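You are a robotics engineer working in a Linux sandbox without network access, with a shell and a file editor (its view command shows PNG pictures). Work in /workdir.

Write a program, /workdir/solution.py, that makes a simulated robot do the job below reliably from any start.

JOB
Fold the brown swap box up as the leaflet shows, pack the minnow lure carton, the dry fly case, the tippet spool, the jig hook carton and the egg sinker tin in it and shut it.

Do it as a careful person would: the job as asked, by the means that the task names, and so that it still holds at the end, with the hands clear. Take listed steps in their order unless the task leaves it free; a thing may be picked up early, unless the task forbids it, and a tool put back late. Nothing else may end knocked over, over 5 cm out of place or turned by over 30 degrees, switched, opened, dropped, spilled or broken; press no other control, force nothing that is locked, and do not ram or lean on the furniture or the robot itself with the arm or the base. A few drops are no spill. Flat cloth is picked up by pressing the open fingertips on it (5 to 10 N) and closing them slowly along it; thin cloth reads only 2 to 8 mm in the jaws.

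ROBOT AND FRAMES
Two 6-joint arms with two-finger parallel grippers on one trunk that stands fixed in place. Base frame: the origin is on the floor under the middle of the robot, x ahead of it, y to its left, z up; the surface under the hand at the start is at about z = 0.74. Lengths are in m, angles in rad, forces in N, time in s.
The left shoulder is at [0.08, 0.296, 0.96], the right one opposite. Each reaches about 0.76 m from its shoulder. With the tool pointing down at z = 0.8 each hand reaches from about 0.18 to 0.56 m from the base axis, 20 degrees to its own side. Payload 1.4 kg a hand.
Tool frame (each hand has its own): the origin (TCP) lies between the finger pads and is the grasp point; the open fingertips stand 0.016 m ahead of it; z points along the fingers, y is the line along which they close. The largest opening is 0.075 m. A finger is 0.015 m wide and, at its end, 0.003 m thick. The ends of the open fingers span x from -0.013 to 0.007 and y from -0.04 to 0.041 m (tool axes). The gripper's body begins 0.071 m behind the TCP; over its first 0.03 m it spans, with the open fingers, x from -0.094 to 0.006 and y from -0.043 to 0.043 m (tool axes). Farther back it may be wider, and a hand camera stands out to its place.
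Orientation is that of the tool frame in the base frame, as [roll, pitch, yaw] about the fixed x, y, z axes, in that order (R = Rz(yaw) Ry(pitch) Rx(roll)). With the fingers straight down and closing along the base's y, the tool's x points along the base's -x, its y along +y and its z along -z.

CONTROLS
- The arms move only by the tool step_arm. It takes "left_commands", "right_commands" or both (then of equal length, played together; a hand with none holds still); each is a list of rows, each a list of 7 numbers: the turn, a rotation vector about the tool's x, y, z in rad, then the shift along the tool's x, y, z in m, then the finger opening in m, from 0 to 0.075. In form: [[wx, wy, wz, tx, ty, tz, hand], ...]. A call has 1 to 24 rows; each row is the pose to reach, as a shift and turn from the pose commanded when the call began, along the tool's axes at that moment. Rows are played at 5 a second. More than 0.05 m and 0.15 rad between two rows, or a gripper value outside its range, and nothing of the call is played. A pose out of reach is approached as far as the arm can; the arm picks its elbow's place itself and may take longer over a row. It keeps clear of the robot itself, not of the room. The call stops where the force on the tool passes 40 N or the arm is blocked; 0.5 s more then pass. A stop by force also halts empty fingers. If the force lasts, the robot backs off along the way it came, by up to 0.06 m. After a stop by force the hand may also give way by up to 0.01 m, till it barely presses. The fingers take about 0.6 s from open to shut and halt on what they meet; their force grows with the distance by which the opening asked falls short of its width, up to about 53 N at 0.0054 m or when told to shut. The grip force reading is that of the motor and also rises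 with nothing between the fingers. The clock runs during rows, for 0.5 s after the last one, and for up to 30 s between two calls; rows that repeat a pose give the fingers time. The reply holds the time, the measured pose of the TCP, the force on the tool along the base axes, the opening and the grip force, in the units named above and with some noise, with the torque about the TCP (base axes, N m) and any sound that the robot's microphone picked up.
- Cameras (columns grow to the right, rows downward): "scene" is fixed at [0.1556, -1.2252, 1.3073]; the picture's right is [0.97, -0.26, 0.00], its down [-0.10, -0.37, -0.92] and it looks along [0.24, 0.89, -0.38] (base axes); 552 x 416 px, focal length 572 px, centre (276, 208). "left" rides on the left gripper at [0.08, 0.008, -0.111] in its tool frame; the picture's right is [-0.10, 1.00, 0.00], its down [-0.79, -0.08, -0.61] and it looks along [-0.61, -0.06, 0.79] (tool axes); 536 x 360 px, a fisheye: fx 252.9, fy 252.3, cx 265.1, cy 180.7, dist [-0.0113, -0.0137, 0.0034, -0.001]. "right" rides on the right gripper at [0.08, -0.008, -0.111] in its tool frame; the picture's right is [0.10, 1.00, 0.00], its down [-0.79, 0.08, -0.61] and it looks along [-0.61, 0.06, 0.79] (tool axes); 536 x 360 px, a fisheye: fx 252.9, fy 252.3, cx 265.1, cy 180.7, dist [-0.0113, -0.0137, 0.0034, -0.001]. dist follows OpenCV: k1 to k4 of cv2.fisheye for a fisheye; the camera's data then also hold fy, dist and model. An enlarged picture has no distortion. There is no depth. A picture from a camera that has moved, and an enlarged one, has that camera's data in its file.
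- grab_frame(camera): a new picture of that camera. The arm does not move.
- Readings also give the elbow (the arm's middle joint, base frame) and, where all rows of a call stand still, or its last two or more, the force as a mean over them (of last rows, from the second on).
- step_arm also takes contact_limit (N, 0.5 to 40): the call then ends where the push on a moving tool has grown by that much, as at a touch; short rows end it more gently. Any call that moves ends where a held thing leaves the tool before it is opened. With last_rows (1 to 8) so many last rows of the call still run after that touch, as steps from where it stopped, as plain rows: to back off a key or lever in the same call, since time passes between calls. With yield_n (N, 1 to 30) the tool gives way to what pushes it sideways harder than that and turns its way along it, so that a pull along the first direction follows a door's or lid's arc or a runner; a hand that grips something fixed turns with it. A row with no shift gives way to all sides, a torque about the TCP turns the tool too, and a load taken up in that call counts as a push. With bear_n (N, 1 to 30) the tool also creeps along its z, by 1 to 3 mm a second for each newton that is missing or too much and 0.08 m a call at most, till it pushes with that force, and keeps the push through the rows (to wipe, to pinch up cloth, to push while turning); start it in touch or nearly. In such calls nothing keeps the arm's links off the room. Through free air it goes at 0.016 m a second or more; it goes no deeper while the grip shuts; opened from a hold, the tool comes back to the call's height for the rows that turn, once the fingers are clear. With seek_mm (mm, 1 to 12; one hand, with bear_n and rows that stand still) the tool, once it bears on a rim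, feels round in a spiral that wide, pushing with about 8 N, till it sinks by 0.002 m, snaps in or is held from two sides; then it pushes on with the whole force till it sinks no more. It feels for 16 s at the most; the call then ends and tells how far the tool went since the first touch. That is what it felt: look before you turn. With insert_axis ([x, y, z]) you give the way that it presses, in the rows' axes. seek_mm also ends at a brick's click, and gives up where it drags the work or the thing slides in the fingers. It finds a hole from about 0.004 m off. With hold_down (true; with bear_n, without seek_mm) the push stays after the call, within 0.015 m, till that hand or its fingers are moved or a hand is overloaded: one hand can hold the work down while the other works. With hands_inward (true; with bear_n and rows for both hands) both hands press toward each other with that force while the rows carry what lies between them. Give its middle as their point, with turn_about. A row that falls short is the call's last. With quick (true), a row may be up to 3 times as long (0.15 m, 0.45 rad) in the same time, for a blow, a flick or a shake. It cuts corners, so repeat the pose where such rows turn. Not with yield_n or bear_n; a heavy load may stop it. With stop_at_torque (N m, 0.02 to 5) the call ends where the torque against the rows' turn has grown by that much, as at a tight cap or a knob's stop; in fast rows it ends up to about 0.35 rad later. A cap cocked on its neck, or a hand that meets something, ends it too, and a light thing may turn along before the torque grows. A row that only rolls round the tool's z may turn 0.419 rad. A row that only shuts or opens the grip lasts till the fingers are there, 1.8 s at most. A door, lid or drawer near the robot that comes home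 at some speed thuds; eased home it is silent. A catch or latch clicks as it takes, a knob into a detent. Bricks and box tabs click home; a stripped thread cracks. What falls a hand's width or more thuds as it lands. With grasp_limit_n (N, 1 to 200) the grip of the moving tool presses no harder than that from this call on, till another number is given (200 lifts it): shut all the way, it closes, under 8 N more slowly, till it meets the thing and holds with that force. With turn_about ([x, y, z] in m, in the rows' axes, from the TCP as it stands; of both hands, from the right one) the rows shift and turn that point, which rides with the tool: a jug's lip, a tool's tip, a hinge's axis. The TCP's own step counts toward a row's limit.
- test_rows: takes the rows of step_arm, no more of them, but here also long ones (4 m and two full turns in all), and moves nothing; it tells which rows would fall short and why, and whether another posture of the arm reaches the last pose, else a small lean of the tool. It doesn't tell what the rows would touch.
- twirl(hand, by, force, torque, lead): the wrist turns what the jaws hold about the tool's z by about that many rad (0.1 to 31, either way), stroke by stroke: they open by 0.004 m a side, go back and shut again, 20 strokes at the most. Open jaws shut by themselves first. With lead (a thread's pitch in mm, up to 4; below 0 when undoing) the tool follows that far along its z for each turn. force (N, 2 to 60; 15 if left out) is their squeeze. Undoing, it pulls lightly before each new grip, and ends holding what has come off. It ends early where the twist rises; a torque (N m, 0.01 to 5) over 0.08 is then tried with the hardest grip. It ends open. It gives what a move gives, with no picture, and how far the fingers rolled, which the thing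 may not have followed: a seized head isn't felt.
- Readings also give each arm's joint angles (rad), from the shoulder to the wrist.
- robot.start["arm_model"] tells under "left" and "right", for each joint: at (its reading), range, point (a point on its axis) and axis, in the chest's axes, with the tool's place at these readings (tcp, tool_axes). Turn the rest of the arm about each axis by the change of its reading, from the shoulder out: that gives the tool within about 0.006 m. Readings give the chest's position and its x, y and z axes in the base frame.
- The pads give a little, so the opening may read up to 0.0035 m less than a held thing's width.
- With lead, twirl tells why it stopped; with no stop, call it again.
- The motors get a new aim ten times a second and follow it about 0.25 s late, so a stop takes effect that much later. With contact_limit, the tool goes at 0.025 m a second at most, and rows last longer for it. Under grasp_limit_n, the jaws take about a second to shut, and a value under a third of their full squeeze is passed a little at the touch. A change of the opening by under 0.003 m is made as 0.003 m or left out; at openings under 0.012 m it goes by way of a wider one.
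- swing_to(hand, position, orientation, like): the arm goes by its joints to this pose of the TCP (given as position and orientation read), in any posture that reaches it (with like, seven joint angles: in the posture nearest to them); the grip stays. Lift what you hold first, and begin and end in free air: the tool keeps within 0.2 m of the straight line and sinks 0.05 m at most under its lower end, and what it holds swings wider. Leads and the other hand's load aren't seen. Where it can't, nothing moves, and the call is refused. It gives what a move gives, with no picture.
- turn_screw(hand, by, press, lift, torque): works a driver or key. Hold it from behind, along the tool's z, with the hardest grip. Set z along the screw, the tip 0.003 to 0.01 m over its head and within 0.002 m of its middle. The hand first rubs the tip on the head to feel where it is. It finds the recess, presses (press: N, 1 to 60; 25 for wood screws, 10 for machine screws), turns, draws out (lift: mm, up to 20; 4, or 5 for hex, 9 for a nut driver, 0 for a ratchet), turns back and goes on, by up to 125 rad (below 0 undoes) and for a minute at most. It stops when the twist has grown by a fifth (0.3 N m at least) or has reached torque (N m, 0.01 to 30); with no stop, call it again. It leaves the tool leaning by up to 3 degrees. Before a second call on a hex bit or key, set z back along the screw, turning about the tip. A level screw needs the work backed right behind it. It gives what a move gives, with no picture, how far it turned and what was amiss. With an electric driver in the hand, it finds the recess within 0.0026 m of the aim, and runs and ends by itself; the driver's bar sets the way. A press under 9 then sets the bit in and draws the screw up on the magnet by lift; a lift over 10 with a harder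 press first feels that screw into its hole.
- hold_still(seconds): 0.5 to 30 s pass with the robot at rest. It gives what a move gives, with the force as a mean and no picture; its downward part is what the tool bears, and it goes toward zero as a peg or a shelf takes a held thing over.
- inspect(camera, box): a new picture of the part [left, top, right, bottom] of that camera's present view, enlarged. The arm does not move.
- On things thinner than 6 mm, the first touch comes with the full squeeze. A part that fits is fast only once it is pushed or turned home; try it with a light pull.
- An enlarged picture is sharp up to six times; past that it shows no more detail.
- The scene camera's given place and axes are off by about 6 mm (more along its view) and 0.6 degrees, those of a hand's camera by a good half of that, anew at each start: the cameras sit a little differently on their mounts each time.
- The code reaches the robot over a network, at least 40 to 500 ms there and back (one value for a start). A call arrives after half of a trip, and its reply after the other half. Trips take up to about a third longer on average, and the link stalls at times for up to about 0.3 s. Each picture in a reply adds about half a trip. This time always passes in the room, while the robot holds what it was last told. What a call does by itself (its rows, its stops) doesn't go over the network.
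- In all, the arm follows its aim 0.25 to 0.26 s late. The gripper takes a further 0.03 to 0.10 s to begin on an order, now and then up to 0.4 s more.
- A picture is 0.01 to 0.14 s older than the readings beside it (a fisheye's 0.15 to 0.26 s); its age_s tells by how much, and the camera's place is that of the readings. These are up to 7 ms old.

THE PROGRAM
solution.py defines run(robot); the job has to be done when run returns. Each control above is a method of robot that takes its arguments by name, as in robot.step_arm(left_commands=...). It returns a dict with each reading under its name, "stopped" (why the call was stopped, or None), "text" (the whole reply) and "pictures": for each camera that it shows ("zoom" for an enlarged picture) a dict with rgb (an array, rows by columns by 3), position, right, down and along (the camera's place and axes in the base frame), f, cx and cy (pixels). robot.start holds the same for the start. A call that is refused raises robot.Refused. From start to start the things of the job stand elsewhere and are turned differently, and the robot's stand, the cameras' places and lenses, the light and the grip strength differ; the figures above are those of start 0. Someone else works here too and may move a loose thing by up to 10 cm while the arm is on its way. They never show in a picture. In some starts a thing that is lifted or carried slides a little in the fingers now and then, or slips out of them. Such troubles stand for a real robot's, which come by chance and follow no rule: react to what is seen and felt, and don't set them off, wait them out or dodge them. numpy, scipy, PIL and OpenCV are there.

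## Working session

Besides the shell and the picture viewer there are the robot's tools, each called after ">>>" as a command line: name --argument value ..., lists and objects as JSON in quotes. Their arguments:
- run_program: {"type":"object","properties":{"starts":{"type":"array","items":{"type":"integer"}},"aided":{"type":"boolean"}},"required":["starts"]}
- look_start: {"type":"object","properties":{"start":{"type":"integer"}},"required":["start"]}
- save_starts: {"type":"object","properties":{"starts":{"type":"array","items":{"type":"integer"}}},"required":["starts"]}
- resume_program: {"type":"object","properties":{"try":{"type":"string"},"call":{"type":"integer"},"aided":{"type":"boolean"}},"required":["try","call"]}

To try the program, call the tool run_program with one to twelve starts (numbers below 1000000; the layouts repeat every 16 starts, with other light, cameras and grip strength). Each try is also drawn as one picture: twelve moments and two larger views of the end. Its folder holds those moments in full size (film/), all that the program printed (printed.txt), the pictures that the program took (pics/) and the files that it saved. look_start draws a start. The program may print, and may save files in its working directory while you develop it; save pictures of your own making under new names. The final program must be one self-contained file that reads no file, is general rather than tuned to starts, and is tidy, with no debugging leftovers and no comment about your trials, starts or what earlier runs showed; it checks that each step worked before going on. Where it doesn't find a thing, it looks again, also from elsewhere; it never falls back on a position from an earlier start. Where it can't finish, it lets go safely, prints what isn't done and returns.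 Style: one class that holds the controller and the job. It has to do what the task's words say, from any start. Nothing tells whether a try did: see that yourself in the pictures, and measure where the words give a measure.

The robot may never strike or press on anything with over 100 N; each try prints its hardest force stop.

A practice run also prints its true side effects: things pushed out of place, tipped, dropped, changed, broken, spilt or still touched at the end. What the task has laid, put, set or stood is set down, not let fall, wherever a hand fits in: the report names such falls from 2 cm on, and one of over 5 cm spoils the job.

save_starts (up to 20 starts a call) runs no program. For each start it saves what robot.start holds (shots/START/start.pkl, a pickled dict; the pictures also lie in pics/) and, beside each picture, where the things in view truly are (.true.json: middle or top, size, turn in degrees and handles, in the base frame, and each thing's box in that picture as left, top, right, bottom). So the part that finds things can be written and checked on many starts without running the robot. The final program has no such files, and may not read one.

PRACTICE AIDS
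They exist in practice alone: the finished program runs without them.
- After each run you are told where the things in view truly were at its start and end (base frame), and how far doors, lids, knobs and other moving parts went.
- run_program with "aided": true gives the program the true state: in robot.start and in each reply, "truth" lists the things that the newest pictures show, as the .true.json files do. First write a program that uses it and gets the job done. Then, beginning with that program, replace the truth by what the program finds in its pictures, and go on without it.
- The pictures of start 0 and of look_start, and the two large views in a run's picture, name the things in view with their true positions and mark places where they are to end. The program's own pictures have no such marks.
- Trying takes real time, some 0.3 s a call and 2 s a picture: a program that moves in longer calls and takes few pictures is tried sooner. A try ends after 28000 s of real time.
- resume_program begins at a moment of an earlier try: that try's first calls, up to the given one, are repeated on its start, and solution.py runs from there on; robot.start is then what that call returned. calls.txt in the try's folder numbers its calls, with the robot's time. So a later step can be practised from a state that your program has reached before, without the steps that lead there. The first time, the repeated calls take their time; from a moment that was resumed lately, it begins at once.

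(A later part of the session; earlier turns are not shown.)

```bash
cd /workdir && cat src/a_geo.py src/b_core.py
```

```text
"""Fold a flat mailer blank into a box, pack five goods into it and shut it."""
import math
from types import SimpleNamespace

import cv2
import numpy as np
from scipy import ndimage
from scipy.spatial.transform import Rotation

HANDS = ("left", "right")
JOINTS = [0, 1, 3, 4, 5, 6]
TABLE = 0.74
CARD = 0.003
TIP = 0.016
OPEN = 0.075
DOWN = np.diag([-1.0, 1.0, -1.0])
UP = np.array([0.0, 0.0, 1.0])
STIFFNESS = np.array([80.0, 80.0, 80.0, 10.0, 10.0, 10.0])


def vec(*v):
    return np.array(v, float)


def unit(v):
    return v / (np.linalg.norm(v, axis=-1, keepdims=True) + 1e-12)


def rot(v):
    return cv2.Rodrigues(np.asarray(v, float))[0]


def unrot(R):
    return Rotation.from_matrix(R).as_rotvec()


def rx(deg):
    return rot((math.radians(deg), 0, 0))


def ry(deg):
    return rot((0, math.radians(deg), 0))


def rz(deg):
    return rot((0, 0, math.radians(deg)))


def sin(deg):
    return math.sin(math.radians(deg))


def cos(deg):
    return math.cos(math.radians(deg))


def pose(p=None, R=None, gap=None, force=(0, 0, 0), finger=0, at=(0, 0, 0)):
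    """A place for the middle between the fingertips, or for one of them, and the force to push with there."""
    return SimpleNamespace(p=p, R=R, gap=gap, force=np.asarray(force, float), finger=finger, at=np.asarray(at, float))


def axes(z, y):
    """Tool axes with the fingers along z, closing as nearly along y as they can."""
    z = unit(np.asarray(z, float))
    y = unit(y - z * (z @ y))
    return np.c_[np.cross(y, z), y, z]


def lean(heading, tilt, roll=0):
    """Tool axes: fingers down, rolled about the vertical, then tipped so that they point toward a heading."""
    return rz(heading) @ ry(-tilt) @ rz(roll - heading) @ DOWN


def squared(M):
    """The rotation nearest to a matrix of rounded axes."""
    u, _, vt = np.linalg.svd(np.asarray(M, float))
    return u @ vt


def project(pic, Q):
    """Pixels of points that are given in the camera's own axes."""
    f, fy = pic["f"], pic.get("fy", pic["f"])
    if pic.get("model") == "fisheye":
        r = np.hypot(Q[..., 0], Q[..., 1]) + 1e-12
        th = np.arctan2(r, Q[..., 2])
        k, t2 = pic["dist"], np.minimum(th, 1.5) ** 2
        s = th * (1 + t2 * (k[0] + t2 * (k[1] + t2 * (k[2] + t2 * k[3])))) / r
    else:
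        s = 1 / np.maximum(Q[..., 2], 1e-4)
    return np.stack([pic["cx"] + f * Q[..., 0] * s, pic["cy"] + fy * Q[..., 1] * s], -1)


def sample(image, uv):
    """Bilinear values of a float image at an n x m x 2 array of pixels."""
    uv = uv.astype(np.float32)
    return cv2.remap(image, uv[..., 0], uv[..., 1], cv2.INTER_LINEAR, borderMode=cv2.BORDER_REPLICATE)


def blank_panels():
    """The blank lying flat, in the box frame: +y is the front wall, -y the lid, N and F the near and far side."""
    panels = {}

    def add(name, parent, pivot, axis, outline):
        panels[name] = SimpleNamespace(parent=parent, pivot=vec(*pivot, 1.5) / 1000, axis=vec(*axis),
                                       outline=np.array(outline, float) / 1000)

    def both(*half):
        return list(half) + [(-x, y) for x, y in half[::-1]]

    add("base", None, (0, 0), (1, 0, 0), both((101.5, -81.5), (101.5, -79), (101.5, 78), (101.5, 81.5)))
    add("front", "base", (0, 81.5), (1, 0, 0), both((101.5, 81.5), (102.5, 88), (102.5, 124.3), (98.7, 124.3)))
    add("top", "front", (0, 124.3), (1, 0, 0), both((98.7, 124.3), (98.7, 131.2)))
    add("inner", "top", (0, 131.2), (1, 0, 0),
        both((98.7, 131.2), (95.8, 173), (73, 173), (71, 176), (41, 176), (39, 173)))
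    add("back", "base", (0, -81.5), (-1, 0, 0), both((97.3, -125), (101.5, -125), (101.5, -81.5)))
    add("lid", "back", (0, -125), (-1, 0, 0),
        both((91.8, -278.5), (97.3, -278.5), (97.3, -270), (97.3, -130), (97.3, -125)))
    add("flap", "lid", (0, -278.5), (-1, 0, 0), both((80.7, -311.6), (91.8, -278.5)))
    for s, k in ((1, "F"), (-1, "N")):
        def own(*points):
            return [(s * x, y) for x, y in points][::s]

        add("side" + k, "base", (s * 101.5, 0), (0, -s, 0),
            own((101.5, -79), (104.8, -79), (142.6, -79), (144.5, -79), (144.5, 78), (142.6, 78), (104.8, 78),
                (101.5, 78)))
        add("fear" + k, "side" + k, (s * 124, 78), (1, 0, 0),
            own((104.8, 78), (142.6, 78), (142.6, 114.7), (132.5, 134.7), (104.8, 134.7)))
        add("bear" + k, "side" + k, (s * 124, -79), (-1, 0, 0),
            own((104.8, -128.3), (132.5, -128.3), (142.6, -108.3), (142.6, -79), (104.8, -79)))
        add("wing" + k, "lid", (s * 97.3, -200), (0, -s, 0),
            own((97.3, -270), (132, -257), (132, -168.5), (125, -154.5), (117.3, -143.5), (108.7, -134.2),
                (97.3, -130)))
    return panels


PANELS = blank_panels()
NAMES = list(PANELS)


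def panel_frames(angles):
    """Turn and shift of each panel from flat to folded, for crease angles (rad) in the order of NAMES."""
    frames = {"base": (np.eye(3), np.zeros(3))}
    for name, angle in zip(NAMES[1:], angles[1:]):
        panel = PANELS[name]
        R, t = frames[panel.parent]
        r = rot(panel.axis * angle)
        frames[name] = (R @ r, t + R @ (panel.pivot - r @ panel.pivot))
    return frames


def rim_samples():
    """Points along every panel's outline, with the outward direction, the panel, and the crease there (0: cut edge)."""
    edges = {tuple(np.r_[a, b].round(4)): i for i, panel in enumerate(PANELS.values())
             for a, b in zip(panel.outline, np.roll(panel.outline, -1, 0))}
    rows = []
    for (x0, y0, x1, y1), i in edges.items():
        length, twin = math.hypot(x1 - x0, y1 - y0), edges.get((x1, y1, x0, y0))
        if length > 0.008:
            for t in np.linspace(0.003, length - 0.003, max(2, int(length / 0.005))) / length:
                rows.append(([x0 + (x1 - x0) * t, y0 + (y1 - y0) * t, CARD / 2], [(y1 - y0) / length, (x0 - x1) / length, 0],
                             i, 0 if twin is None else max(i, twin)))
    return SimpleNamespace(**dict(zip(("point", "outward", "panel", "crease"), map(np.array, zip(*rows)))))


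def panel_map():
    """The number of the panel at each half millimetre of the flat blank."""
    labels = np.full((800, 1400), -1, np.int16)
    for i, panel in enumerate(PANELS.values()):
        cv2.fillPoly(labels, [np.round(panel.outline[:, ::-1] * 2000 + (700, 400)).astype(np.int32)], i)
    return labels


def ancestry():
    """Which creases move which panel."""
    table = np.zeros((len(NAMES), len(NAMES)))
    for i, name in enumerate(NAMES[1:], 1):
        table[i] = table[NAMES.index(PANELS[name].parent)]
        table[i, i] = 1
    return table


RIM, PANEL_MAP, ANCESTRY = rim_samples(), panel_map(), ancestry()


def cast(turns, shifts, eye, targets):
    """How far along the rays to some targets (1 at the target) each panel is met first; infinite where it isn't."""
    start = np.einsum("pji,pj->pi", turns, eye - shifts)[:, None]
    way = (targets - eye) @ turns
    first = np.full(way.shape[:2], np.inf)
    for level in (0.0002, CARD / 2, CARD - 0.0002):
        t = (level - start[..., 2]) / np.where(np.abs(way[..., 2]) < 1e-9, 1e-9, way[..., 2])
        cell = np.clip((start[..., :2] + t[..., None] * way[..., :2]) * 2000 + (400.5, 700.5), 0, (799, 1399)).astype(int)
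        met = (PANEL_MAP[cell[..., 0], cell[..., 1]] == np.arange(len(turns))[:, None]) & (t > 0)
        first = np.where(met, np.minimum(first, t), first)
    return first


def finger_parts(gap):
    """Convex pieces of the gripper in the tool frame, as corner points."""
    cuts = [(0.016, -0.006, 0.0025), (-0.012, -0.03, 0.0074), (-0.033, -0.05, 0.016), (-0.052, -0.08, 0.024),
            (-0.068, -0.094, 0.024)]
    parts = [np.array([[x, s * (gap / 2 + y), z] for z, x0, t in pair for x in (x0, 0.006) for y in (0, t)])
             for s in (1, -1) for pair in zip(cuts, cuts[1:])]
    return parts + [np.array([[x, y, z] for x in (-0.094, 0.008) for y in (-0.043, 0.043) for z in (-0.064, -0.1)])]


def fingertip(depth):
    """Corners of the end of the shut fingers, from the middle of their tips back to a depth, in tool axes."""
    thick = 0.003 + 0.17 * depth
    return np.array([[x, s * y, z] for x, y, z in ((.006, .003, 0), (-.006, .003, 0), (.006, thick, -depth),
                                                   (-.006 - .8 * depth, thick, -depth)) for s in (1, -1)])


def finger_outline(gap):
    """Points, tangents and outward directions of the open fingers' silhouette as the hand camera sees it."""
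    rows = []
    for s in (1, -1):
        for z in (13, 10, 6, 2, -2, -6, -10, -16, -22, -28, -34, -40):
            slope = 0.178 if z > -12 else 0.418
            rows.append(([6, s * (gap * 500 + 7.4 - slope * (z + 12)), z], [0, -s * slope, 1], [0, s, 0]))
        for z, inset in ((14, .49), (10, .45), (6, .38), (2, .34), (-3, .51), (-8, .74), (-14, 1.08), (-20, 1.56)):
            x = np.interp(z, [-33, -13, 16], [-50, -30, -6])
            rows.append(([x, s * (gap * 500 + inset), z], [0.85, 0, 1], [0, -s, 0]))
        rows += [([5, s * (gap * 500 + 1), 15.75], [0, 1, 0], [0, 0, 1])] * 3
    return [np.array(part, float) / 1000 for part in zip(*rows)]


def arm_balls(arm, q, gap):
    """Centres and radii of balls that cover the gripper, the wrist and the forearm."""
    p, R, points, _ = forward(arm, q)
    half = gap / 2
    hand = [(x, s * (half + y), z, r) for s in (1, -1) for x, y, z, r in (
        (0, .002, .012, .006), (-.008, .003, -.004, .013), (-.002, .007, -.03, .011), (-.028, .007, -.03, .016),
        (-.008, .011, -.052, .016), (-.04, .011, -.052, .016), (-.07, .011, -.058, .016))]
    hand += [(x, y, -.083, .023) for x in (-.075, -.044, -.01) for y in (-.028, 0, .028)]
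    hand += [(-.044, 0, z, .036) for z in (-.125, -.16, -.195)] + [(.01, 0, -.125, .02), (.05, 0, -.13, .02), (.09, 0, -.125, .03)]
    hand = np.array(hand)
    links = [points[i] + (points[i + 1] - points[i]) * t for i, n in ((2, 6), (3, 2), (4, 1)) for t in np.arange(1, n + 1) / n]
    return np.r_[p + hand[:, :3] @ R.T, links], np.r_[hand[:, 3], [0.042] * len(links)]


def camera_mount(hand):
    s = 1 if hand == "left" else -1
    z, x = vec(-0.6088, -0.0598 * s, 0.791), vec(-0.0976 * s, 0.9952, 0)
    return vec(0.081, 0.0083 * s, -0.1107), squared(np.c_[x, np.cross(z, x), z])


def forward(arm, q):
    """TCP, tool axes, and a point and the axis of each joint."""
    R, t, points, axes = np.eye(3), np.zeros(3), np.empty((6, 3)), np.empty((6, 3))
    for i in range(6):
        points[i], axes[i] = R @ arm.points[i] + t, R @ arm.axes[i]
        R = R @ rot(arm.axes[i] * (q[i] - arm.at[i]))
        t = points[i] - R @ arm.points[i]
    return R @ arm.tcp + t, R @ arm.tool, points, axes


def rest_pose(arm):
    """Note where an arm's parts lie with all joints at zero."""
    tcp, arm.rest_tool, arm.rest_points, arm.rest_axes = forward(arm, np.zeros(6))
    arm.wrist = (vec(arm.rest_points[5, 0], arm.rest_points[4, 1], arm.rest_points[5, 2]) - tcp) @ arm.rest_tool


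def inverse(arm, p, R):
    """Joint angles for a pose, and the room left to the joints' limits in rad (below 0: out of reach)."""
    side = np.sign(arm.rest_axes[0, 2])
    wrist = p + R @ arm.wrist - arm.rest_points[0]
    heading = math.atan2(wrist[1], wrist[0])
    M = rot((0, 0, -heading)) @ R @ arm.rest_tool.T
    yaw = math.acos(np.clip(M[1, 1], -1, 1))
    pitch, roll = math.atan2(side * M[0, 1], side * M[2, 1]) % (2 * math.pi), math.atan2(side * M[1, 0], -side * M[1, 2])
    shoulder, upper, fore, palm = np.diff(arm.rest_points[[0, 1, 2, 3, 5]], axis=0)[:, [0, 2]]
    out = math.hypot(wrist[0], wrist[1]) - shoulder[0] - palm[1] * math.sin(pitch)
    rise = wrist[2] - shoulder[1] - palm[1] * math.cos(pitch)
    a, b = upper[1], math.hypot(*fore)
    fold = (out * out + rise * rise - a * a - b * b) / (2 * a * b)
    bend = math.acos(np.clip(fold, -1, 1))
    lift = math.atan2(out, rise) - math.atan2(b * math.sin(bend), a + b * math.cos(bend))
    elbow = bend - math.atan2(*fore)
    q = vec(side * heading, lift, elbow, pitch - lift - elbow, yaw, roll)
    return q, min((q - arm.low).min(), (arm.high - q).min(), 2 * (0.985 - fold))


def error_terms(arm, q, slack):
    """How the true joint angles depend on the unknown offsets, sag and backlash of an arm."""
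    p, R, points, axes = forward(arm, q)
    masses = vec(1.1, 0.7, 0.45, 0.4, 0.65)
    centres = np.array([(points[1] + points[2]) / 2, (points[2] + points[3]) / 2, points[4], points[5],
                        p + R @ vec(-0.04, 0, -0.1)])
    load = vec(0, *(9.81 * np.cross(UP, axes[j]) @ (masses[j - 1:] @ (centres[j - 1:] - points[j]))
                    for j in range(1, 5)), 0)
    return np.c_[np.eye(6), np.diag(load)[:, 1:5], np.diag(np.tanh(load / 0.1))[:, 3:5], np.diag(slack)]


# Layout of the estimated state: the box's shift and turn, its creases, the scene camera, and for each arm
# its joint errors, the shift of its foot and the turn and shift of its camera.
BOX, FOLDS, SCENE = slice(0, 6), slice(6, 21), slice(21, 27)
ARM = {hand: SimpleNamespace(joints=slice(i, i + 18), foot=slice(i + 18, i + 21), mount=slice(i + 21, i + 27))
       for hand, i in zip(HANDS, (27, 54))}
STATES = 81


class Failed(Exception):
    """A step of the job could not be done."""


class BoxPacker:
    """Estimates the arms' errors and the state of the box from pictures, and does the job."""

    def __init__(self, robot):
        self.robot = robot
        self.arms = {}
        chest = vec(*robot.start["chest position"])
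        for hand in HANDS:
            model = robot.start["arm_model"][hand]
            limits = np.array(model["range"])[JOINTS]
            self.arms[hand] = SimpleNamespace(
                at=np.array(model["at"])[JOINTS], low=limits[:, 0] + 0.04, high=limits[:, 1] - 0.04,
                points=np.array(model["point"])[JOINTS] + chest, axes=unit(np.array(model["axis"])[JOINTS]),
                tcp=np.array(model["tcp"]) + chest, tool=squared(np.array(model["tool_axes"]).T),
                drag=vec(0.004, 0.013, 0.009, 0.009, 0.010, 0.007), way=np.zeros(6), grip=OPEN, wrench=np.zeros(6))
        for arm in self.arms.values():
            rest_pose(arm)
        self.take_readings(robot.start)
        for hand, arm in self.arms.items():
            arm.sent = arm.read
            arm.q_sent = arm.q.copy()
            arm.q_aim = arm.q.copy()
        self.x = np.zeros(STATES)
        spread = np.zeros(STATES)
        spread[BOX] = 0.02, 0.02, 0.002, 1e-4, 1e-4, 0.05
        spread[FOLDS] = 1e-4
        spread[SCENE] = 0.012, 0.012, 0.012, 0.008, 0.008, 0.008
        for part in ARM.values():
            spread[part.joints] = np.radians([1, 1.8, 1.8, 1.8, 1.5, 1.5, .15, .2, .4, .4, .3, .3, .2, .1, .1, .1, .1, .1])
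            spread[part.foot] = 0.002
            spread[part.mount] = 0.005, 0.005, 0.005, 0.0035, 0.0035, 0.0035
        self.P = np.diag(spread ** 2)
        self.x[2] = TABLE

    # ------------------------------------------------------------------ readings and frames
< truncated lines 342-521 >
... guided=np.zeros(3)):
        """Push through poses one by one, adding the force that the fingertips' lag shows to be missing,
        except in a direction in which the work guides them."""
        arm, extra = self.arms[hand], np.zeros(3)
        for target in poses:
            force = target.force + extra
            force *= min(1, limit / (np.linalg.norm(force) + 1e-9))
            self.move(hand, pose(target.p, target.R, target.gap, force, target.finger, target.at), step=0.005)
            _, _, points, joints = forward(arm, arm.q)
            J = np.cross(joints, self.tool(hand)[0] - points).T
            free = np.eye(3) - np.outer(guided, guided)
            give = free @ (J / STIFFNESS) @ J.T @ free + 5e-4 * np.eye(3)
            extra = free @ (force - target.force) - 0.7 * np.linalg.solve(give, free @ self.miss(hand))
            self.trace(hand, force)

    def trace(self, hand, force):
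        pass

    # ------------------------------------------------------------------ pictures

    def shoot(self, hand):
        arm = self.arms[hand]
        self.send({hand: [(arm.q_sent, arm.grip)]})
        return self.view(hand, self.robot.grab_frame(camera=hand)["pictures"][hand])

    def view(self, camera, pic):
        """A picture with all that is needed to place its camera."""
        view = SimpleNamespace(camera=camera, pic=pic, rgb=pic["rgb"].astype(np.float32), wobble=np.zeros(6))
        view.hidden = np.zeros(pic["rgb"].shape[:2], np.uint8)
        balls = [arm_balls(arm, self.true_joints(hand, arm.q, np.zeros(6)), arm.gap)
                 for hand, arm in self.arms.items() if hand != camera]
        view.balls, view.radii = (np.concatenate(part) for part in zip(*balls))
        if camera in HANDS:
            arm = self.arms[camera]
            view.q, view.gap, view.terms = arm.q, arm.gap, error_terms(arm, arm.q, self.slack(camera))
            p, R = self.mount(camera)
            for part in finger_parts(arm.gap):
                dense = (part[:, None, None] + (part[None, :, None] - part[:, None, None]) * vec(0, .33, .66)[:, None]).reshape(-1, 3)
                cv2.fillConvexPoly(view.hidden, cv2.convexHull(project(pic, (dense - p) @ R).astype(np.int32)), 1)
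            margin = 9 if self.P[ARM[camera].mount, ARM[camera].mount][4, 4] < 0.001 ** 2 else 25
            view.hidden = cv2.dilate(view.hidden, np.ones((margin, margin), np.uint8))
            rows, columns = np.indices(view.hidden.shape)
            view.hidden[np.hypot(columns - pic["cx"], rows - pic["cy"]) > 250] = 1
        view.hidden[:3], view.hidden[-3:], view.hidden[:, :3], view.hidden[:, -3:] = 1, 1, 1, 1
        return view

    def mount(self, hand):
        p, R = camera_mount(hand)
        error = self.x[ARM[hand].mount]
        return p + error[3:], rot(error[:3]) @ R

    def camera(self, view):
        """Place and axes of a picture's camera, and how its turn and shift depend on the state and the wobble."""
        J = np.zeros((6, STATES + 6))
        if view.camera == "scene":
            pic = view.pic
            J[:, SCENE] = np.eye(6)
            axes = squared(np.c_[pic["right"], pic["down"], pic["along"]])
            return vec(*pic["position"]) + self.x[SCENE][3:], rot(self.x[SCENE][:3]) @ axes, J
        part = ARM[view.camera]
        p, R, points, axes = forward(self.arms[view.camera], view.q + view.terms @ self.x[part.joints])
        offset, turn = self.mount(view.camera)
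        eye = p + R @ offset
        J[:, part.joints] = np.r_[axes.T, np.cross(axes, eye - points).T] @ view.terms
        J[3:, part.foot] = np.eye(3)
        J[:, part.mount] = np.kron(np.eye(2), R)
        J[:, STATES:] = np.eye(6)
        return eye + self.x[part.foot] + view.wobble[3:], rot(view.wobble[:3]) @ R @ turn, J

    def unhidden(self, view, uv):
        height, width = view.hidden.shape
        return view.hidden[np.clip(uv[..., 1], 0, height - 1).astype(int), np.clip(uv[..., 0], 0, width - 1).astype(int)] == 0

    def normals(self, pic, Q, tangent, outward):
        """Pixels of edge points, the edges' outward normals there, and the pixels gained along them per metre."""
        uv = project(pic, Q)
        slopes = np.stack([(project(pic, Q + 1e-5 * e) - uv) / 1e-5 for e in np.eye(3)], -1)
        along = unit(np.einsum("nij,nj->ni", slopes, tangent))
        n = np.c_[along[:, 1], -along[:, 0]]
        gain = np.einsum("ni,nij->nj", n, slopes)
        side = np.where((gain * outward).sum(1) < 0, -1.0, 1.0)[:, None]
        return uv, n * side, gain * side

    def steepest(self, image, uv, n, reach, blur):
        """Where an image falls most steeply along normals, and how steeply."""
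        d = np.arange(-math.ceil(reach) - 3, math.ceil(reach) + 3.01, 0.5)
        fall = -2 * ndimage.gaussian_filter1d(sample(image, uv[:, None] + n[:, None] * d[:, None]), 2 * blur, axis=1, order=1)
        k = np.where(np.abs(d) <= reach + 0.25, fall, -1e9).argmax(1)
        a, b, c = (fall[np.arange(len(k)), k + i] for i in (-1, 0, 1))
        peak = (b >= a) & (b >= c)
        return d[k] + 0.25 * np.clip((a - c) / np.minimum(a - 2 * b + c, -1e-9), -1, 1), np.where(peak, b, 0)

    def fit(self, view, measure, schedule):
        """Update the state from one picture; measure(view, reach) gives Jacobian, residuals and their spread."""
        prior = np.r_[self.x, np.zeros(6)]
        information = np.zeros((STATES + 6,) * 2)
        information[:STATES, :STATES] = np.linalg.inv(self.P)
        information[STATES:, STATES:] = np.diag(1 / vec(.002, .002, .002, .0005, .0005, .0005) ** 2)
        for reach in schedule:
            J, r, spread = measure(view, reach)
            state, step = np.r_[self.x, view.wobble], np.zeros(STATES + 6)
            for _ in range(6):
                w = 1 / (spread ** 2 + (r - J @ step) ** 2 * (spread / max(0.5, reach / 4)) ** 2)
                H = information + J.T @ (J * w[:, None])
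                step = np.linalg.solve(H, J.T @ (w * r) + information @ (prior - state))
            self.x, view.wobble = (state + step)[:STATES], (state + step)[STATES:]
        self.P = np.linalg.inv(H)[:STATES, :STATES]
        return r - J @ step

    def finger_edges(self, view, reach):
        p, R = self.mount(view.camera)
        points, tangents, outward = finger_outline(view.gap)
        uv, n, gain = self.normals(view.pic, (points - p) @ R, tangents @ R, outward @ R)
        offset, strength = self.steepest(-view.rgb[..., 0], uv, n, reach, max(0.75, reach / 8))
        J = np.zeros((len(uv), STATES + 6))
        gain = gain @ R.T
        J[:, ARM[view.camera].mount] = np.c_[np.cross(gain, points - p), -gain]
        good = strength > 12 / max(1, reach / 6)
        return J[good], offset[good], np.full(good.sum(), 1.0)

    def placed_panels(self):
        """Turn and shift of every panel from the flat blank to the base frame."""
        origin, turn = self.box_frame()
        frames = panel_frames(self.x[FOLDS]).values()
        return np.array([turn @ R for R, _ in frames]), np.array([origin + turn @ t for _, t in frames])

    def in_sight(self, view, eye, points):
        """Which points the arms don't hide."""
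        way = points - eye
        far = np.linalg.norm(way, axis=1)
        along = (way / far[:, None]) @ (view.balls - eye).T
        aside = ((view.balls - eye) ** 2).sum(1) - along ** 2
        return ~((aside < (view.radii + 0.004) ** 2) & (along > 0) & (along < far[:, None] + view.radii)).any(1)

    def edge_profiles(self, view, reach, panels=None):
        """For the edges of the faces that a camera sees: how much each place across them looks like that edge."""
        eye, axes, twist = self.camera(view)
        turns, shifts = self.placed_panels()
        bend = self.x[FOLDS][RIM.crease]
        pick = (RIM.crease == 0) | (np.abs(bend) > 0.7)
        if panels is not None:
            pick &= panels[RIM.panel]
        panel, cut, bend = RIM.panel[pick], RIM.crease[pick] == 0, bend[pick]
        middle = np.einsum("nij,nj->ni", turns[panel], RIM.point[pick]) + shifts[panel]
        outward = np.einsum("nij,nj->ni", turns[panel], RIM.outward[pick])
        facing = (unit(eye - middle) * turns[panel, :, 2]).sum(1)
        normal = turns[panel, :, 2] * np.sign(facing)[:, None]
        mitre = -CARD / 2 * np.tan(bend / 2) * np.where(facing > 0, 1, -0.4)
        points = middle + CARD / 2 * normal + mitre[:, None] * outward
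        uv, n, gain = self.normals(view.pic, (points - eye) @ axes, np.cross(outward, normal) @ axes, outward @ axes)
        keep = (np.abs(facing) > 0.12) & self.unhidden(view, uv) & self.in_sight(view, eye, points)
        keep[keep] = cast(turns, shifts, eye, (points - 0.002 * outward)[keep]).min(0) > 0.995
        panel, cut, points, outward, normal, uv, n, gain = (a[keep] for a in (panel, cut, points, outward, normal, uv, n, gain))
        gain = gain @ axes.T
        width = np.where(cut, -CARD * (gain * normal).sum(1), 0)
        behind = cast(turns, shifts, eye, points + 0.006 * outward - CARD * normal * (width > 0)[:, None]).min(0)
        on_table = cut & np.isinf(behind) & (points[:, 2] < self.x[2] + 0.007) & (normal[:, 2] > 0.9)
        margin = 4 + math.ceil(max(width.max(initial=0), 0))
        d = np.arange(-math.ceil(reach) - 4, math.ceil(reach) + margin + 0.01, 0.5)
        side = np.c_[n[:, 1], -n[:, 0]] * np.clip(0.002 * np.linalg.norm(gain, axis=1), 1, 4)[:, None]
        colour = sum(sample(view.rgb, (uv + k * side)[:, None] + n[:, None] * d[:, None]) for k in (-1, -.5, 0, .5, 1)) / 5 \
            if len(uv) else np.zeros((0, len(d), 3))
        slope = 2 * ndimage.gaussian_filter1d(colour, 2 * max(0.65, reach / 8), axis=1, order=1)
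        fall, steep = -slope[..., 0], np.linalg.norm(slope, axis=2) / 1.6
        inside = np.roll(colour, 4, 1)
        brown = np.clip(((inside[..., 0] - inside[..., 1:].max(2)) / (inside.sum(2) + 30) + 0.02) / 0.03, 0.1, 1)
        later = np.minimum(np.arange(len(d)) + np.round(2 * np.maximum(width, 0)).astype(int)[:, None], len(d) - 1)
        second = np.where(np.isinf(behind)[:, None], 0.4 * np.take_along_axis(steep, later, 1), -np.take_along_axis(fall, later, 1))
        score = brown * np.where(on_table[:, None], fall, np.where(width[:, None] > 1.2, fall + second, steep))
        J = np.c_[np.cross(gain, points - eye), -gain] @ twist
        J[:, BOX] = np.c_[gain, np.cross(points - self.x[:3], gain)]
        pivots = np.einsum("pij,pj->pi", turns, [p.pivot for p in PANELS.values()]) + shifts
        hinges = np.einsum("pij,pj->pi", turns, [p.axis for p in PANELS.values()])
        J[:, FOLDS] = ANCESTRY[panel] * np.einsum("npi,ni->np", np.cross(hinges, points[:, None] - pivots), gain)
        spread = np.where(on_table, 0.8, np.hypot(1.2, 0.0012 * np.linalg.norm(gain, axis=1)) * np.where(cut, 1, 1.5))
        use = ~(cut & (np.abs(behind - 1) < 0.04) & (normal[:, 2] > 0.9) & (points[:, 2] < self.x[2] + 0.007))
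        return SimpleNamespace(d=d, score=np.where(np.abs(d) <= reach + 0.75, score, 0)[use], J=J[use], spread=spread[use],
                               uv=uv[use], n=n[use], panel=panel[use])

    def box_edges(self, view, reach):
        edges = view.edges = self.edge_profiles(view, reach)
        k = np.where(np.abs(edges.d) <= reach + 0.25, edges.score, -1e9).argmax(1)
        a, b, c = (edges.score[np.arange(len(k)), k + i] for i in (-1, 0, 1))
        offset = edges.d[k] + 0.25 * np.clip((a - c) / np.minimum(a - 2 * b + c, -1e-9), -1, 1)
        view.good = good = (b >= a) & (b >= c) & (b > 5 / max(1, reach / 6))
        return edges.J[good], offset[good], edges.spread[good]

    def top_view(self, view, xs, ys, z):
        """A picture laid onto a level plane, and which of it is seen."""
        eye, axes, _ = self.camera(view)
        grid = np.stack([*np.meshgrid(xs, ys, indexing="ij"), np.full((len(xs), len(ys)), z)], -1)
        uv = project(view.pic, (grid - eye) @ axes)
        return sample(view.rgb, uv), self.unhidden(view, uv)

    def find_blank(self, views):
        """Rough place of the flat blank: where its shape best covers card colour and leaves other colours around."""
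        cell = 0.005
        xs, ys = np.arange(-0.1, 1.1, cell), np.arange(-1.0, 0.8, cell)
        evidence = np.zeros((len(xs), len(ys)), np.float32)
        for view in views:
            top, seen = self.top_view(view, xs, ys, TABLE + CARD)
            red, green, blue = np.moveaxis(top, 2, 0)
            warm = np.clip((red - blue) / (top.sum(2) + 30), -0.1, 0.1) + 2 * np.clip((red - green) / (top.sum(2) + 30), -0.1, 0)
            warm += 0.05 * np.log(red + 20)
            evidence += seen * np.clip((warm - np.median(warm[seen])) / 0.08, -1.5, 1)
        best = (-np.inf,)
        for yaw in range(-30, 31, 3):
            shape = np.zeros((141, 141), np.uint8)
            for panel in PANELS.values():
                cv2.fillPoly(shape, [np.round((panel.outline @ rz(yaw)[:2, :2].T)[:, ::-1] / cell + 70).astype(np.int32)], 1)
            rim = cv2.dilate(shape, np.ones((9, 9), np.uint8)) - shape
            inside = shape - 0.7 * cv2.erode(shape, np.ones((11, 11), np.uint8))
            score = cv2.matchTemplate(evidence, (inside / inside.sum() - rim / rim.sum()).astype(np.float32), cv2.TM_CCORR)
            i, j = np.unravel_index(score.argmax(), score.shape)
            best = max(best, (score[i, j], xs[i + 70], ys[j + 70], yaw))
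        self.x[[0, 1, 5]] = best[1], best[2], math.radians(best[3])
        return best[0]

    def scan(self, view, name):
        """Turn a crease whose angle is in doubt to where its panels' edges agree best with a picture."""
        i = NAMES.index(name)
        k = FOLDS.start + i
        expected, spread, best = self.x[k], math.sqrt(self.P[k, k]), (0.0, self.x[k])
        for self.x[k] in expected + np.arange(-2.5 * spread, 2.5 * spread, 0.04):
            edges = self.edge_profiles(view, 3, ANCESTRY[:, i] > 0)
            match = np.clip(edges.score.max(1, initial=0) / 12, 0, 1).sum() - 0.35 * len(edges.uv)
            best = max(best, (match - ((self.x[k] - expected) / spread) ** 2, self.x[k]))
        self.x[k] = best[1]

    def fit_box(self, view, least=0.5):
        """Fit the box in a picture; keep the result only if enough of its edges agree. Tells their share."""
        x, P = self.x.copy(), self.P.copy()
        for name, variance in zip(NAMES, np.diag(P)[FOLDS]):
            if variance > math.radians(4) ** 2:
                self.scan(view, name)
        J = self.edge_profiles(view, 1).J[:, :STATES]
        share = 0.0
        if len(J) >= 30:
            J[:, FOLDS] = 0
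            doubt = np.sqrt(np.einsum("ni,ij,nj->n", J, P, J)).mean()
            residuals = self.fit(view, self.box_edges, [r for r in (24, 14, 8) if r < 4 * doubt + 5] + [4, 2.5, 2.5])
            share = (np.abs(residuals) < view.edges.spread[view.good]).sum() / max(len(view.good), 1)
        if share < least:
            self.x, self.P = x, P
        return share
```

```bash
cd /workdir && sed -n 1,235p src/b_core.py | sed -n 40,235p
```

```text
    # ------------------------------------------------------------------ readings and frames

    def take_readings(self, reply):
        for hand, arm in self.arms.items():
            arm.read = (vec(*reply[hand + "_position"]), Rotation.from_euler("xyz", reply[hand + "_orientation"]).as_matrix())
            arm.q = np.array(reply[hand + "_joint angles"])[JOINTS]
            arm.gap = reply[hand + "_finger_gap"]
            arm.force = vec(*reply[hand + "_ft_force"])

    def true_joints(self, hand, q, slack):
        return q + error_terms(self.arms[hand], q, slack) @ self.x[ARM[hand].joints]

    def slack(self, hand):
        arm = self.arms[hand]
        return np.tanh((arm.q_sent - arm.q) / 0.003)

    def tool(self, hand, q=None):
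        """Where the middle between the fingertips truly is, and the tool's axes."""
        arm = self.arms[hand]
        p, R, _, _ = forward(arm, self.true_joints(hand, arm.q if q is None else q, self.slack(hand)))
        return p + self.x[ARM[hand].foot] + TIP * R[:, 2], R

    def finger(self, hand, finger):
        """Where the inner edge of one fingertip truly is."""
        p, R = self.tool(hand)
        return p + finger * self.arms[hand].gap / 2 * R[:, 1]

    def box_frame(self):
        return self.x[0:3].copy(), rot(self.x[3:6])

    def world(self, point, R=None):
        """A point, or a pose, of the box frame in the base frame."""
        origin, turn = self.box_frame()
        p = origin + np.asarray(point, float) @ turn.T
        return p if R is None else (p, turn @ R)

    def local(self, point):
        origin, turn = self.box_frame()
        return (np.asarray(point, float) - origin) @ turn

    def angle(self, name):
        return math.degrees(self.x[FOLDS][NAMES.index(name)])

    def expect(self, name, degrees, spread):
        """Replace what is known about a crease."""
        i = FOLDS.start + NAMES.index(name)
        self.x[i] = math.radians(degrees)
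        self.P[i, :] = self.P[:, i] = 0
        self.P[i, i] = math.radians(spread) ** 2

    def loosen(self, shift, degrees):
        """Allow for the box having slid."""
        self.P[[0, 1, 5], [0, 1, 5]] += vec(shift, shift, math.radians(degrees)) ** 2

    # ------------------------------------------------------------------ motion

    def solve(self, hand, tip, R):
        """The joint readings at which the fingertips truly are at a pose, and the room left to their limits."""
        arm = self.arms[hand]
        q, room = inverse(arm, tip - TIP * R[:, 2] - self.x[ARM[hand].foot], R)
        q = 2 * q - self.true_joints(hand, q, np.zeros(6))
        return np.clip(q, arm.low, arm.high), min(room + 0.04, (q - arm.low).min(), (arm.high - q).min())

    def aimed(self, hand):
        """Where the middle between the fingertips was last sent, and the tool's axes."""
        arm = self.arms[hand]
        p, R, _, _ = forward(arm, self.true_joints(hand, arm.q_aim, np.zeros(6)))
        return p + self.x[ARM[hand].foot] + TIP * R[:, 2], R

    def line(self, hand, poses, step):
        """Rows (joint angles, opening, joint torques) along straight lines through poses."""
        arm = self.arms[hand]
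        grip, wrench = arm.grip, arm.wrench
        p0, R0 = self.aimed(hand)
        rows = []
        for pose in poses:
            R, gap = R0 if pose.R is None else pose.R, grip if pose.gap is None else pose.gap
            lever = R @ (pose.at + vec(0, pose.finger * gap / 2, 0))
            p = p0 if pose.p is None else pose.p - lever
            push = np.r_[pose.force, np.cross(lever, pose.force)]
            turn = unrot(R0.T @ R)
            n = max(1, math.ceil(max(np.linalg.norm(p - p0) / step, np.linalg.norm(turn) / min(0.09, 12 * step),
                                     np.linalg.norm((push - wrench)[:3]) / 4) - 0.01))
            for t in np.arange(1, n + 1) / n:
                tip = p0 + (p - p0) * t
                q, room = self.solve(hand, tip, R0 @ rot(turn * t))
                if room < -0.01:
                    raise Failed("the %s hand does not reach %s" % (hand, np.round(p, 3)))
                _, _, points, axes = forward(arm, q)
                torques = np.c_[np.cross(axes, tip - points), axes] @ (wrench + (push - wrench) * t)
                rows.append((q, grip + (gap - grip) * t, torques))
            p0, R0, grip, wrench = p, R, gap, push
        arm.planned = wrench
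        return rows

    def play(self, plans, **options):
        """Run rows, leading each joint by its friction and by the torque asked of it. Tells whether they all ran."""
        leads = {}
        for hand, rows in plans.items():
            arm, leads[hand] = self.arms[hand], []
            last = arm.q_aim if arm.wrench.any() else arm.q
            for q, grip, torques in rows:
                moving = np.abs(q - last) > 0.0015
                arm.way = np.where(moving, np.sign(q - last), arm.way)
                last = np.where(moving, q, last)
                lash = self.x[ARM[hand].joints][12:] * arm.way
                leads[hand].append((q - lash + arm.way * arm.drag + torques / STIFFNESS, grip))
            arm.q_aim, arm.wrench = rows[-1][0], arm.planned
        return self.send(leads, **options)

    def send(self, plans, **options):
        """Send rows of commanded joint angles as they are."""
        poses = {hand: [(*self.arms[hand].sent, self.arms[hand].q_sent, self.arms[hand].grip)] for hand in plans}
        for i in range(max(map(len, plans.values()))):
            steps, parts = {}, 1
            for hand, rows in plans.items():
                (p0, R0, q0, _), (q, grip) = poses[hand][-1], rows[min(i, len(rows) - 1)]
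                p, R = forward(self.arms[hand], q)[:2]
                parts = max(parts, math.ceil(max(np.linalg.norm(p - p0) / 0.045, np.linalg.norm(unrot(R0.T @ R)) / 0.13)))
                steps[hand] = q0, q, grip
            for hand, (q0, q1, grip) in steps.items():
                poses[hand] += [(*forward(self.arms[hand], q)[:2], q, grip) for q in np.linspace(q0, q1, parts + 1)[1:]]
        poses = {hand: rows[1:] for hand, rows in poses.items()}
        count = max(map(len, poses.values()))
        for first in range(0, count, 24):
            commands = {}
            for hand, rows in poses.items():
                p0, R0 = self.arms[hand].sent
                commands[hand + "_commands"] = [
                    [*map(float, unrot(R0.T @ R)), *map(float, (p - p0) @ R0), float(np.clip(grip, 0, OPEN))]
                    for p, R, _, grip in rows[first:first + 24]]
            reply = self.robot.step_arm(**commands, **options)
            self.take_readings(reply)
            for hand, rows in poses.items():
                arm = self.arms[hand]
                p, R, arm.q_sent, arm.grip = rows[first:first + 24][-1]
                arm.sent = (p, R)
            self.note(reply)
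            if reply["stopped"]:
                for hand in HANDS:
                    self.resume(hand)
                return False
        return True

    def resume(self, hand):
        """Go on from where an arm stands, as the robot does after a stop."""
        arm = self.arms[hand]
        arm.sent, arm.q_sent, arm.q_aim, arm.wrench = arm.read, arm.q.copy(), arm.q.copy(), np.zeros(6)

    def note(self, reply):
        pass

    def move(self, hand, *poses, step=0.025, **options):
        return self.play({hand: self.line(hand, poses, step)}, **options)

    def miss(self, hand):
        """How far the fingertips are from where they were sent."""
        return self.tool(hand)[0] - self.aimed(hand)[0]

    def settle(self, hand, within=0.001):
        """In free air, trim the command joint by joint till the hand is where it was sent."""
        arm = self.arms[hand]
        for attempt in range(5):
            lead = arm.q_sent - arm.q
            if attempt == 0:
                trailing = lead * arm.way > 0.3 * arm.drag
                arm.drag = np.where(trailing, 0.8 * arm.drag + 0.2 * np.minimum(np.abs(lead), 2 * arm.drag), arm.drag)
            if np.linalg.norm(self.miss(hand)) < within:
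                break
            short = arm.q_aim - self.x[ARM[hand].joints][12:] * self.slack(hand) - arm.q
            onward = short * lead > 0
            trim = np.where(onward, arm.q_sent + short, arm.q + short + np.sign(short) * 0.85 * arm.drag)
            off = np.abs(short) > 0.0012
            arm.way = np.where(off, np.sign(short), arm.way)
            self.send({hand: [(np.where(off, trim, arm.q_sent), arm.grip)]})

    def reach(self, hand, *poses, step=0.025, within=0.001):
        self.move(hand, *poses, step=step)
        self.settle(hand, within)

    def follow(self, hand, poses, limit=18, guided=np.zeros(3)):
        """Push through poses one by one, adding the force that the fingertips' lag shows to be missing,
        except in a direction in which the work guides them."""
        arm, extra = self.arms[hand], np.zeros(3)
        for target in poses:
            force = target.force + extra
            force *= min(1, limit / (np.linalg.norm(force) + 1e-9))
            self.move(hand, pose(target.p, target.R, target.gap, force, target.finger, target.at), step=0.005)
            _, _, points, joints = forward(arm, arm.q)
            J = np.cross(joints, self.tool(hand)[0] - points).T
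            free = np.eye(3) - np.outer(guided, guided)
            give = free @ (J / STIFFNESS) @ J.T @ free + 5e-4 * np.eye(3)
            extra = free @ (force - target.force) - 0.7 * np.linalg.solve(give, free @ self.miss(hand))
            self.trace(hand, force)
```

>>> resume_program --try "runs/046_start15" --call 580 --aided true

```text
start 15: the program ran to its end; ended at 1228 s after 55 calls; force stops 0; side effects: swap box flap is still touched; picture: runs/047_start15/film.png
truly, at the start (base frame, m): brown swap box middle [0.4, -0.09, 0.741], turned -180.0 degrees; minnow lure carton middle [0.505, 0.23, 0.76], turned -90.0 degrees; brown swap box inside top [0.4, -0.092, 0.743], turned -180.0 degrees; dry fly case middle [0.42, 0.27, 0.757], turned -90.0 degrees; tippet spool middle [0.49, 0.136, 0.757], turned 102.0 degrees; jig hook carton middle [0.42, 0.178, 0.757], turned -90.0 degrees; egg sinker tin middle [0.339, 0.27, 0.758], turned 23.0 degrees; brown swap box right side middle [0.277, -0.09, 0.741], turned to 0.0 degrees (shut 90.0, open 0.0); brown swap box right front ear middle [0.277, 0.015, 0.741], turned to -0.0 degrees (shut 90.0, open 0.0); brown swap box front wall middle [0.4, 0.013, 0.741], turned to -0.0 degrees (shut 90.0, open 0.0); brown swap box right back ear middle [0.277, -0.193, 0.741], turned to 0.0 degrees (shut 90.0, open 0.0); brown swap box wall top middle [0.4, 0.038, 0.741], turned to -0.0 degrees (shut 90.0, open 0.0); brown swap box inner wall middle [0.4, 0.062, 0.741], turned to 0.0 degrees (shut 90.0, open 0.0); brown swap box back wall middle [0.4, -0.194, 0.741], turned to -0.0 degrees (shut 90.0, open 0.0); swap goods board middle [0.4, 0.23, 0.744], turned -90.0 degrees; brown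 swap box right lid wing middle [0.287, -0.294, 0.741], turned to 0.0 degrees (shut 90.0, open 0.0)
truly, at the end (base frame, m): brown swap box middle [0.414, -0.083, 0.741], turned 179.0 degrees; brown swap box inside top [0.414, -0.085, 0.743], turned 179.0 degrees; dry fly case middle [0.42, 0.27, 0.757], turned -90.0 degrees; tippet spool middle [0.49, 0.136, 0.757], turned 102.0 degrees; jig hook carton middle [0.42, 0.178, 0.757], turned -90.0 degrees; egg sinker tin middle [0.339, 0.27, 0.758], turned 23.0 degrees; brown swap box lid flap middle [0.414, -0.062, 0.894], turned to 66.2 degrees (shut 90.0, open 0.0); brown swap box wall top middle [0.416, -0.004, 0.785], turned to 83.0 degrees (shut 90.0, open 0.0); brown swap box lid middle [0.413, -0.128, 0.841], turned to 58.5 degrees (shut 90.0, open 0.0); brown swap box front wall middle [0.416, -0.001, 0.763], turned to 89.4 degrees (shut 90.0, open 0.0); brown swap box inner wall middle [0.416, -0.008, 0.764], turned to 95.9 degrees (shut 90.0, open 0.0); brown swap box right front ear middle [0.341, -0.003, 0.764], turned to 89.9 degrees (shut 90.0, open 0.0); brown swap box right lid wing middle [0.315, -0.111, 0.832], turned to 84.3 degrees (shut 90.0, open 0.0); brown swap box left lid wing middle [0.512, -0.116, 0.832], turned to 84.4 degrees (shut 90.0, open 0.0); brown swap box right side middle [0.312, -0.08, 0.763], turned to 88.6 degrees (shut 90.0, open 0.0); brown swap box left side middle [0.516, -0.085, 0.763], turned to 88.6 degrees (shut 90.0, open 0.0)
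truly, parts that move: brown swap box right side turns from 90 (shut) to 0 (open) degrees: 0 at the start, 0 to 89.5 on the way, 88.6 at the end; brown swap box right front ear turns from 90 (shut) to 0 (open) degrees: -0 at the start, -0 to 89.9 on the way, 89.9 at the end; brown swap box front wall turns from 90 (shut) to 0 (open) degrees: -0 at the start, -0 to 90.5 on the way, 89.4 at the end; brown swap box right back ear turns from 90 (shut) to 0 (open) degrees: 0 at the start, 0 to 87.4 on the way, 87.4 at the end; brown swap box wall top turns from 90 (shut) to 0 (open) degrees: -0 at the start, -0 to 83.5 on the way, 83 at the end; brown swap box inner wall turns from 90 (shut) to 0 (open) degrees: 0 at the start, 0 to 98.2 on the way, 95.9 at the end; brown swap box back wall turns from 90 (shut) to 0 (open) degrees: -0 at the start, -0 to 66.8 on the way, 66.8 at the end; brown swap box right lid wing turns from 90 (shut) to 0 (open) degrees: 0 at the start, 0 to 148.8 on the way, 84.3 at the end
```

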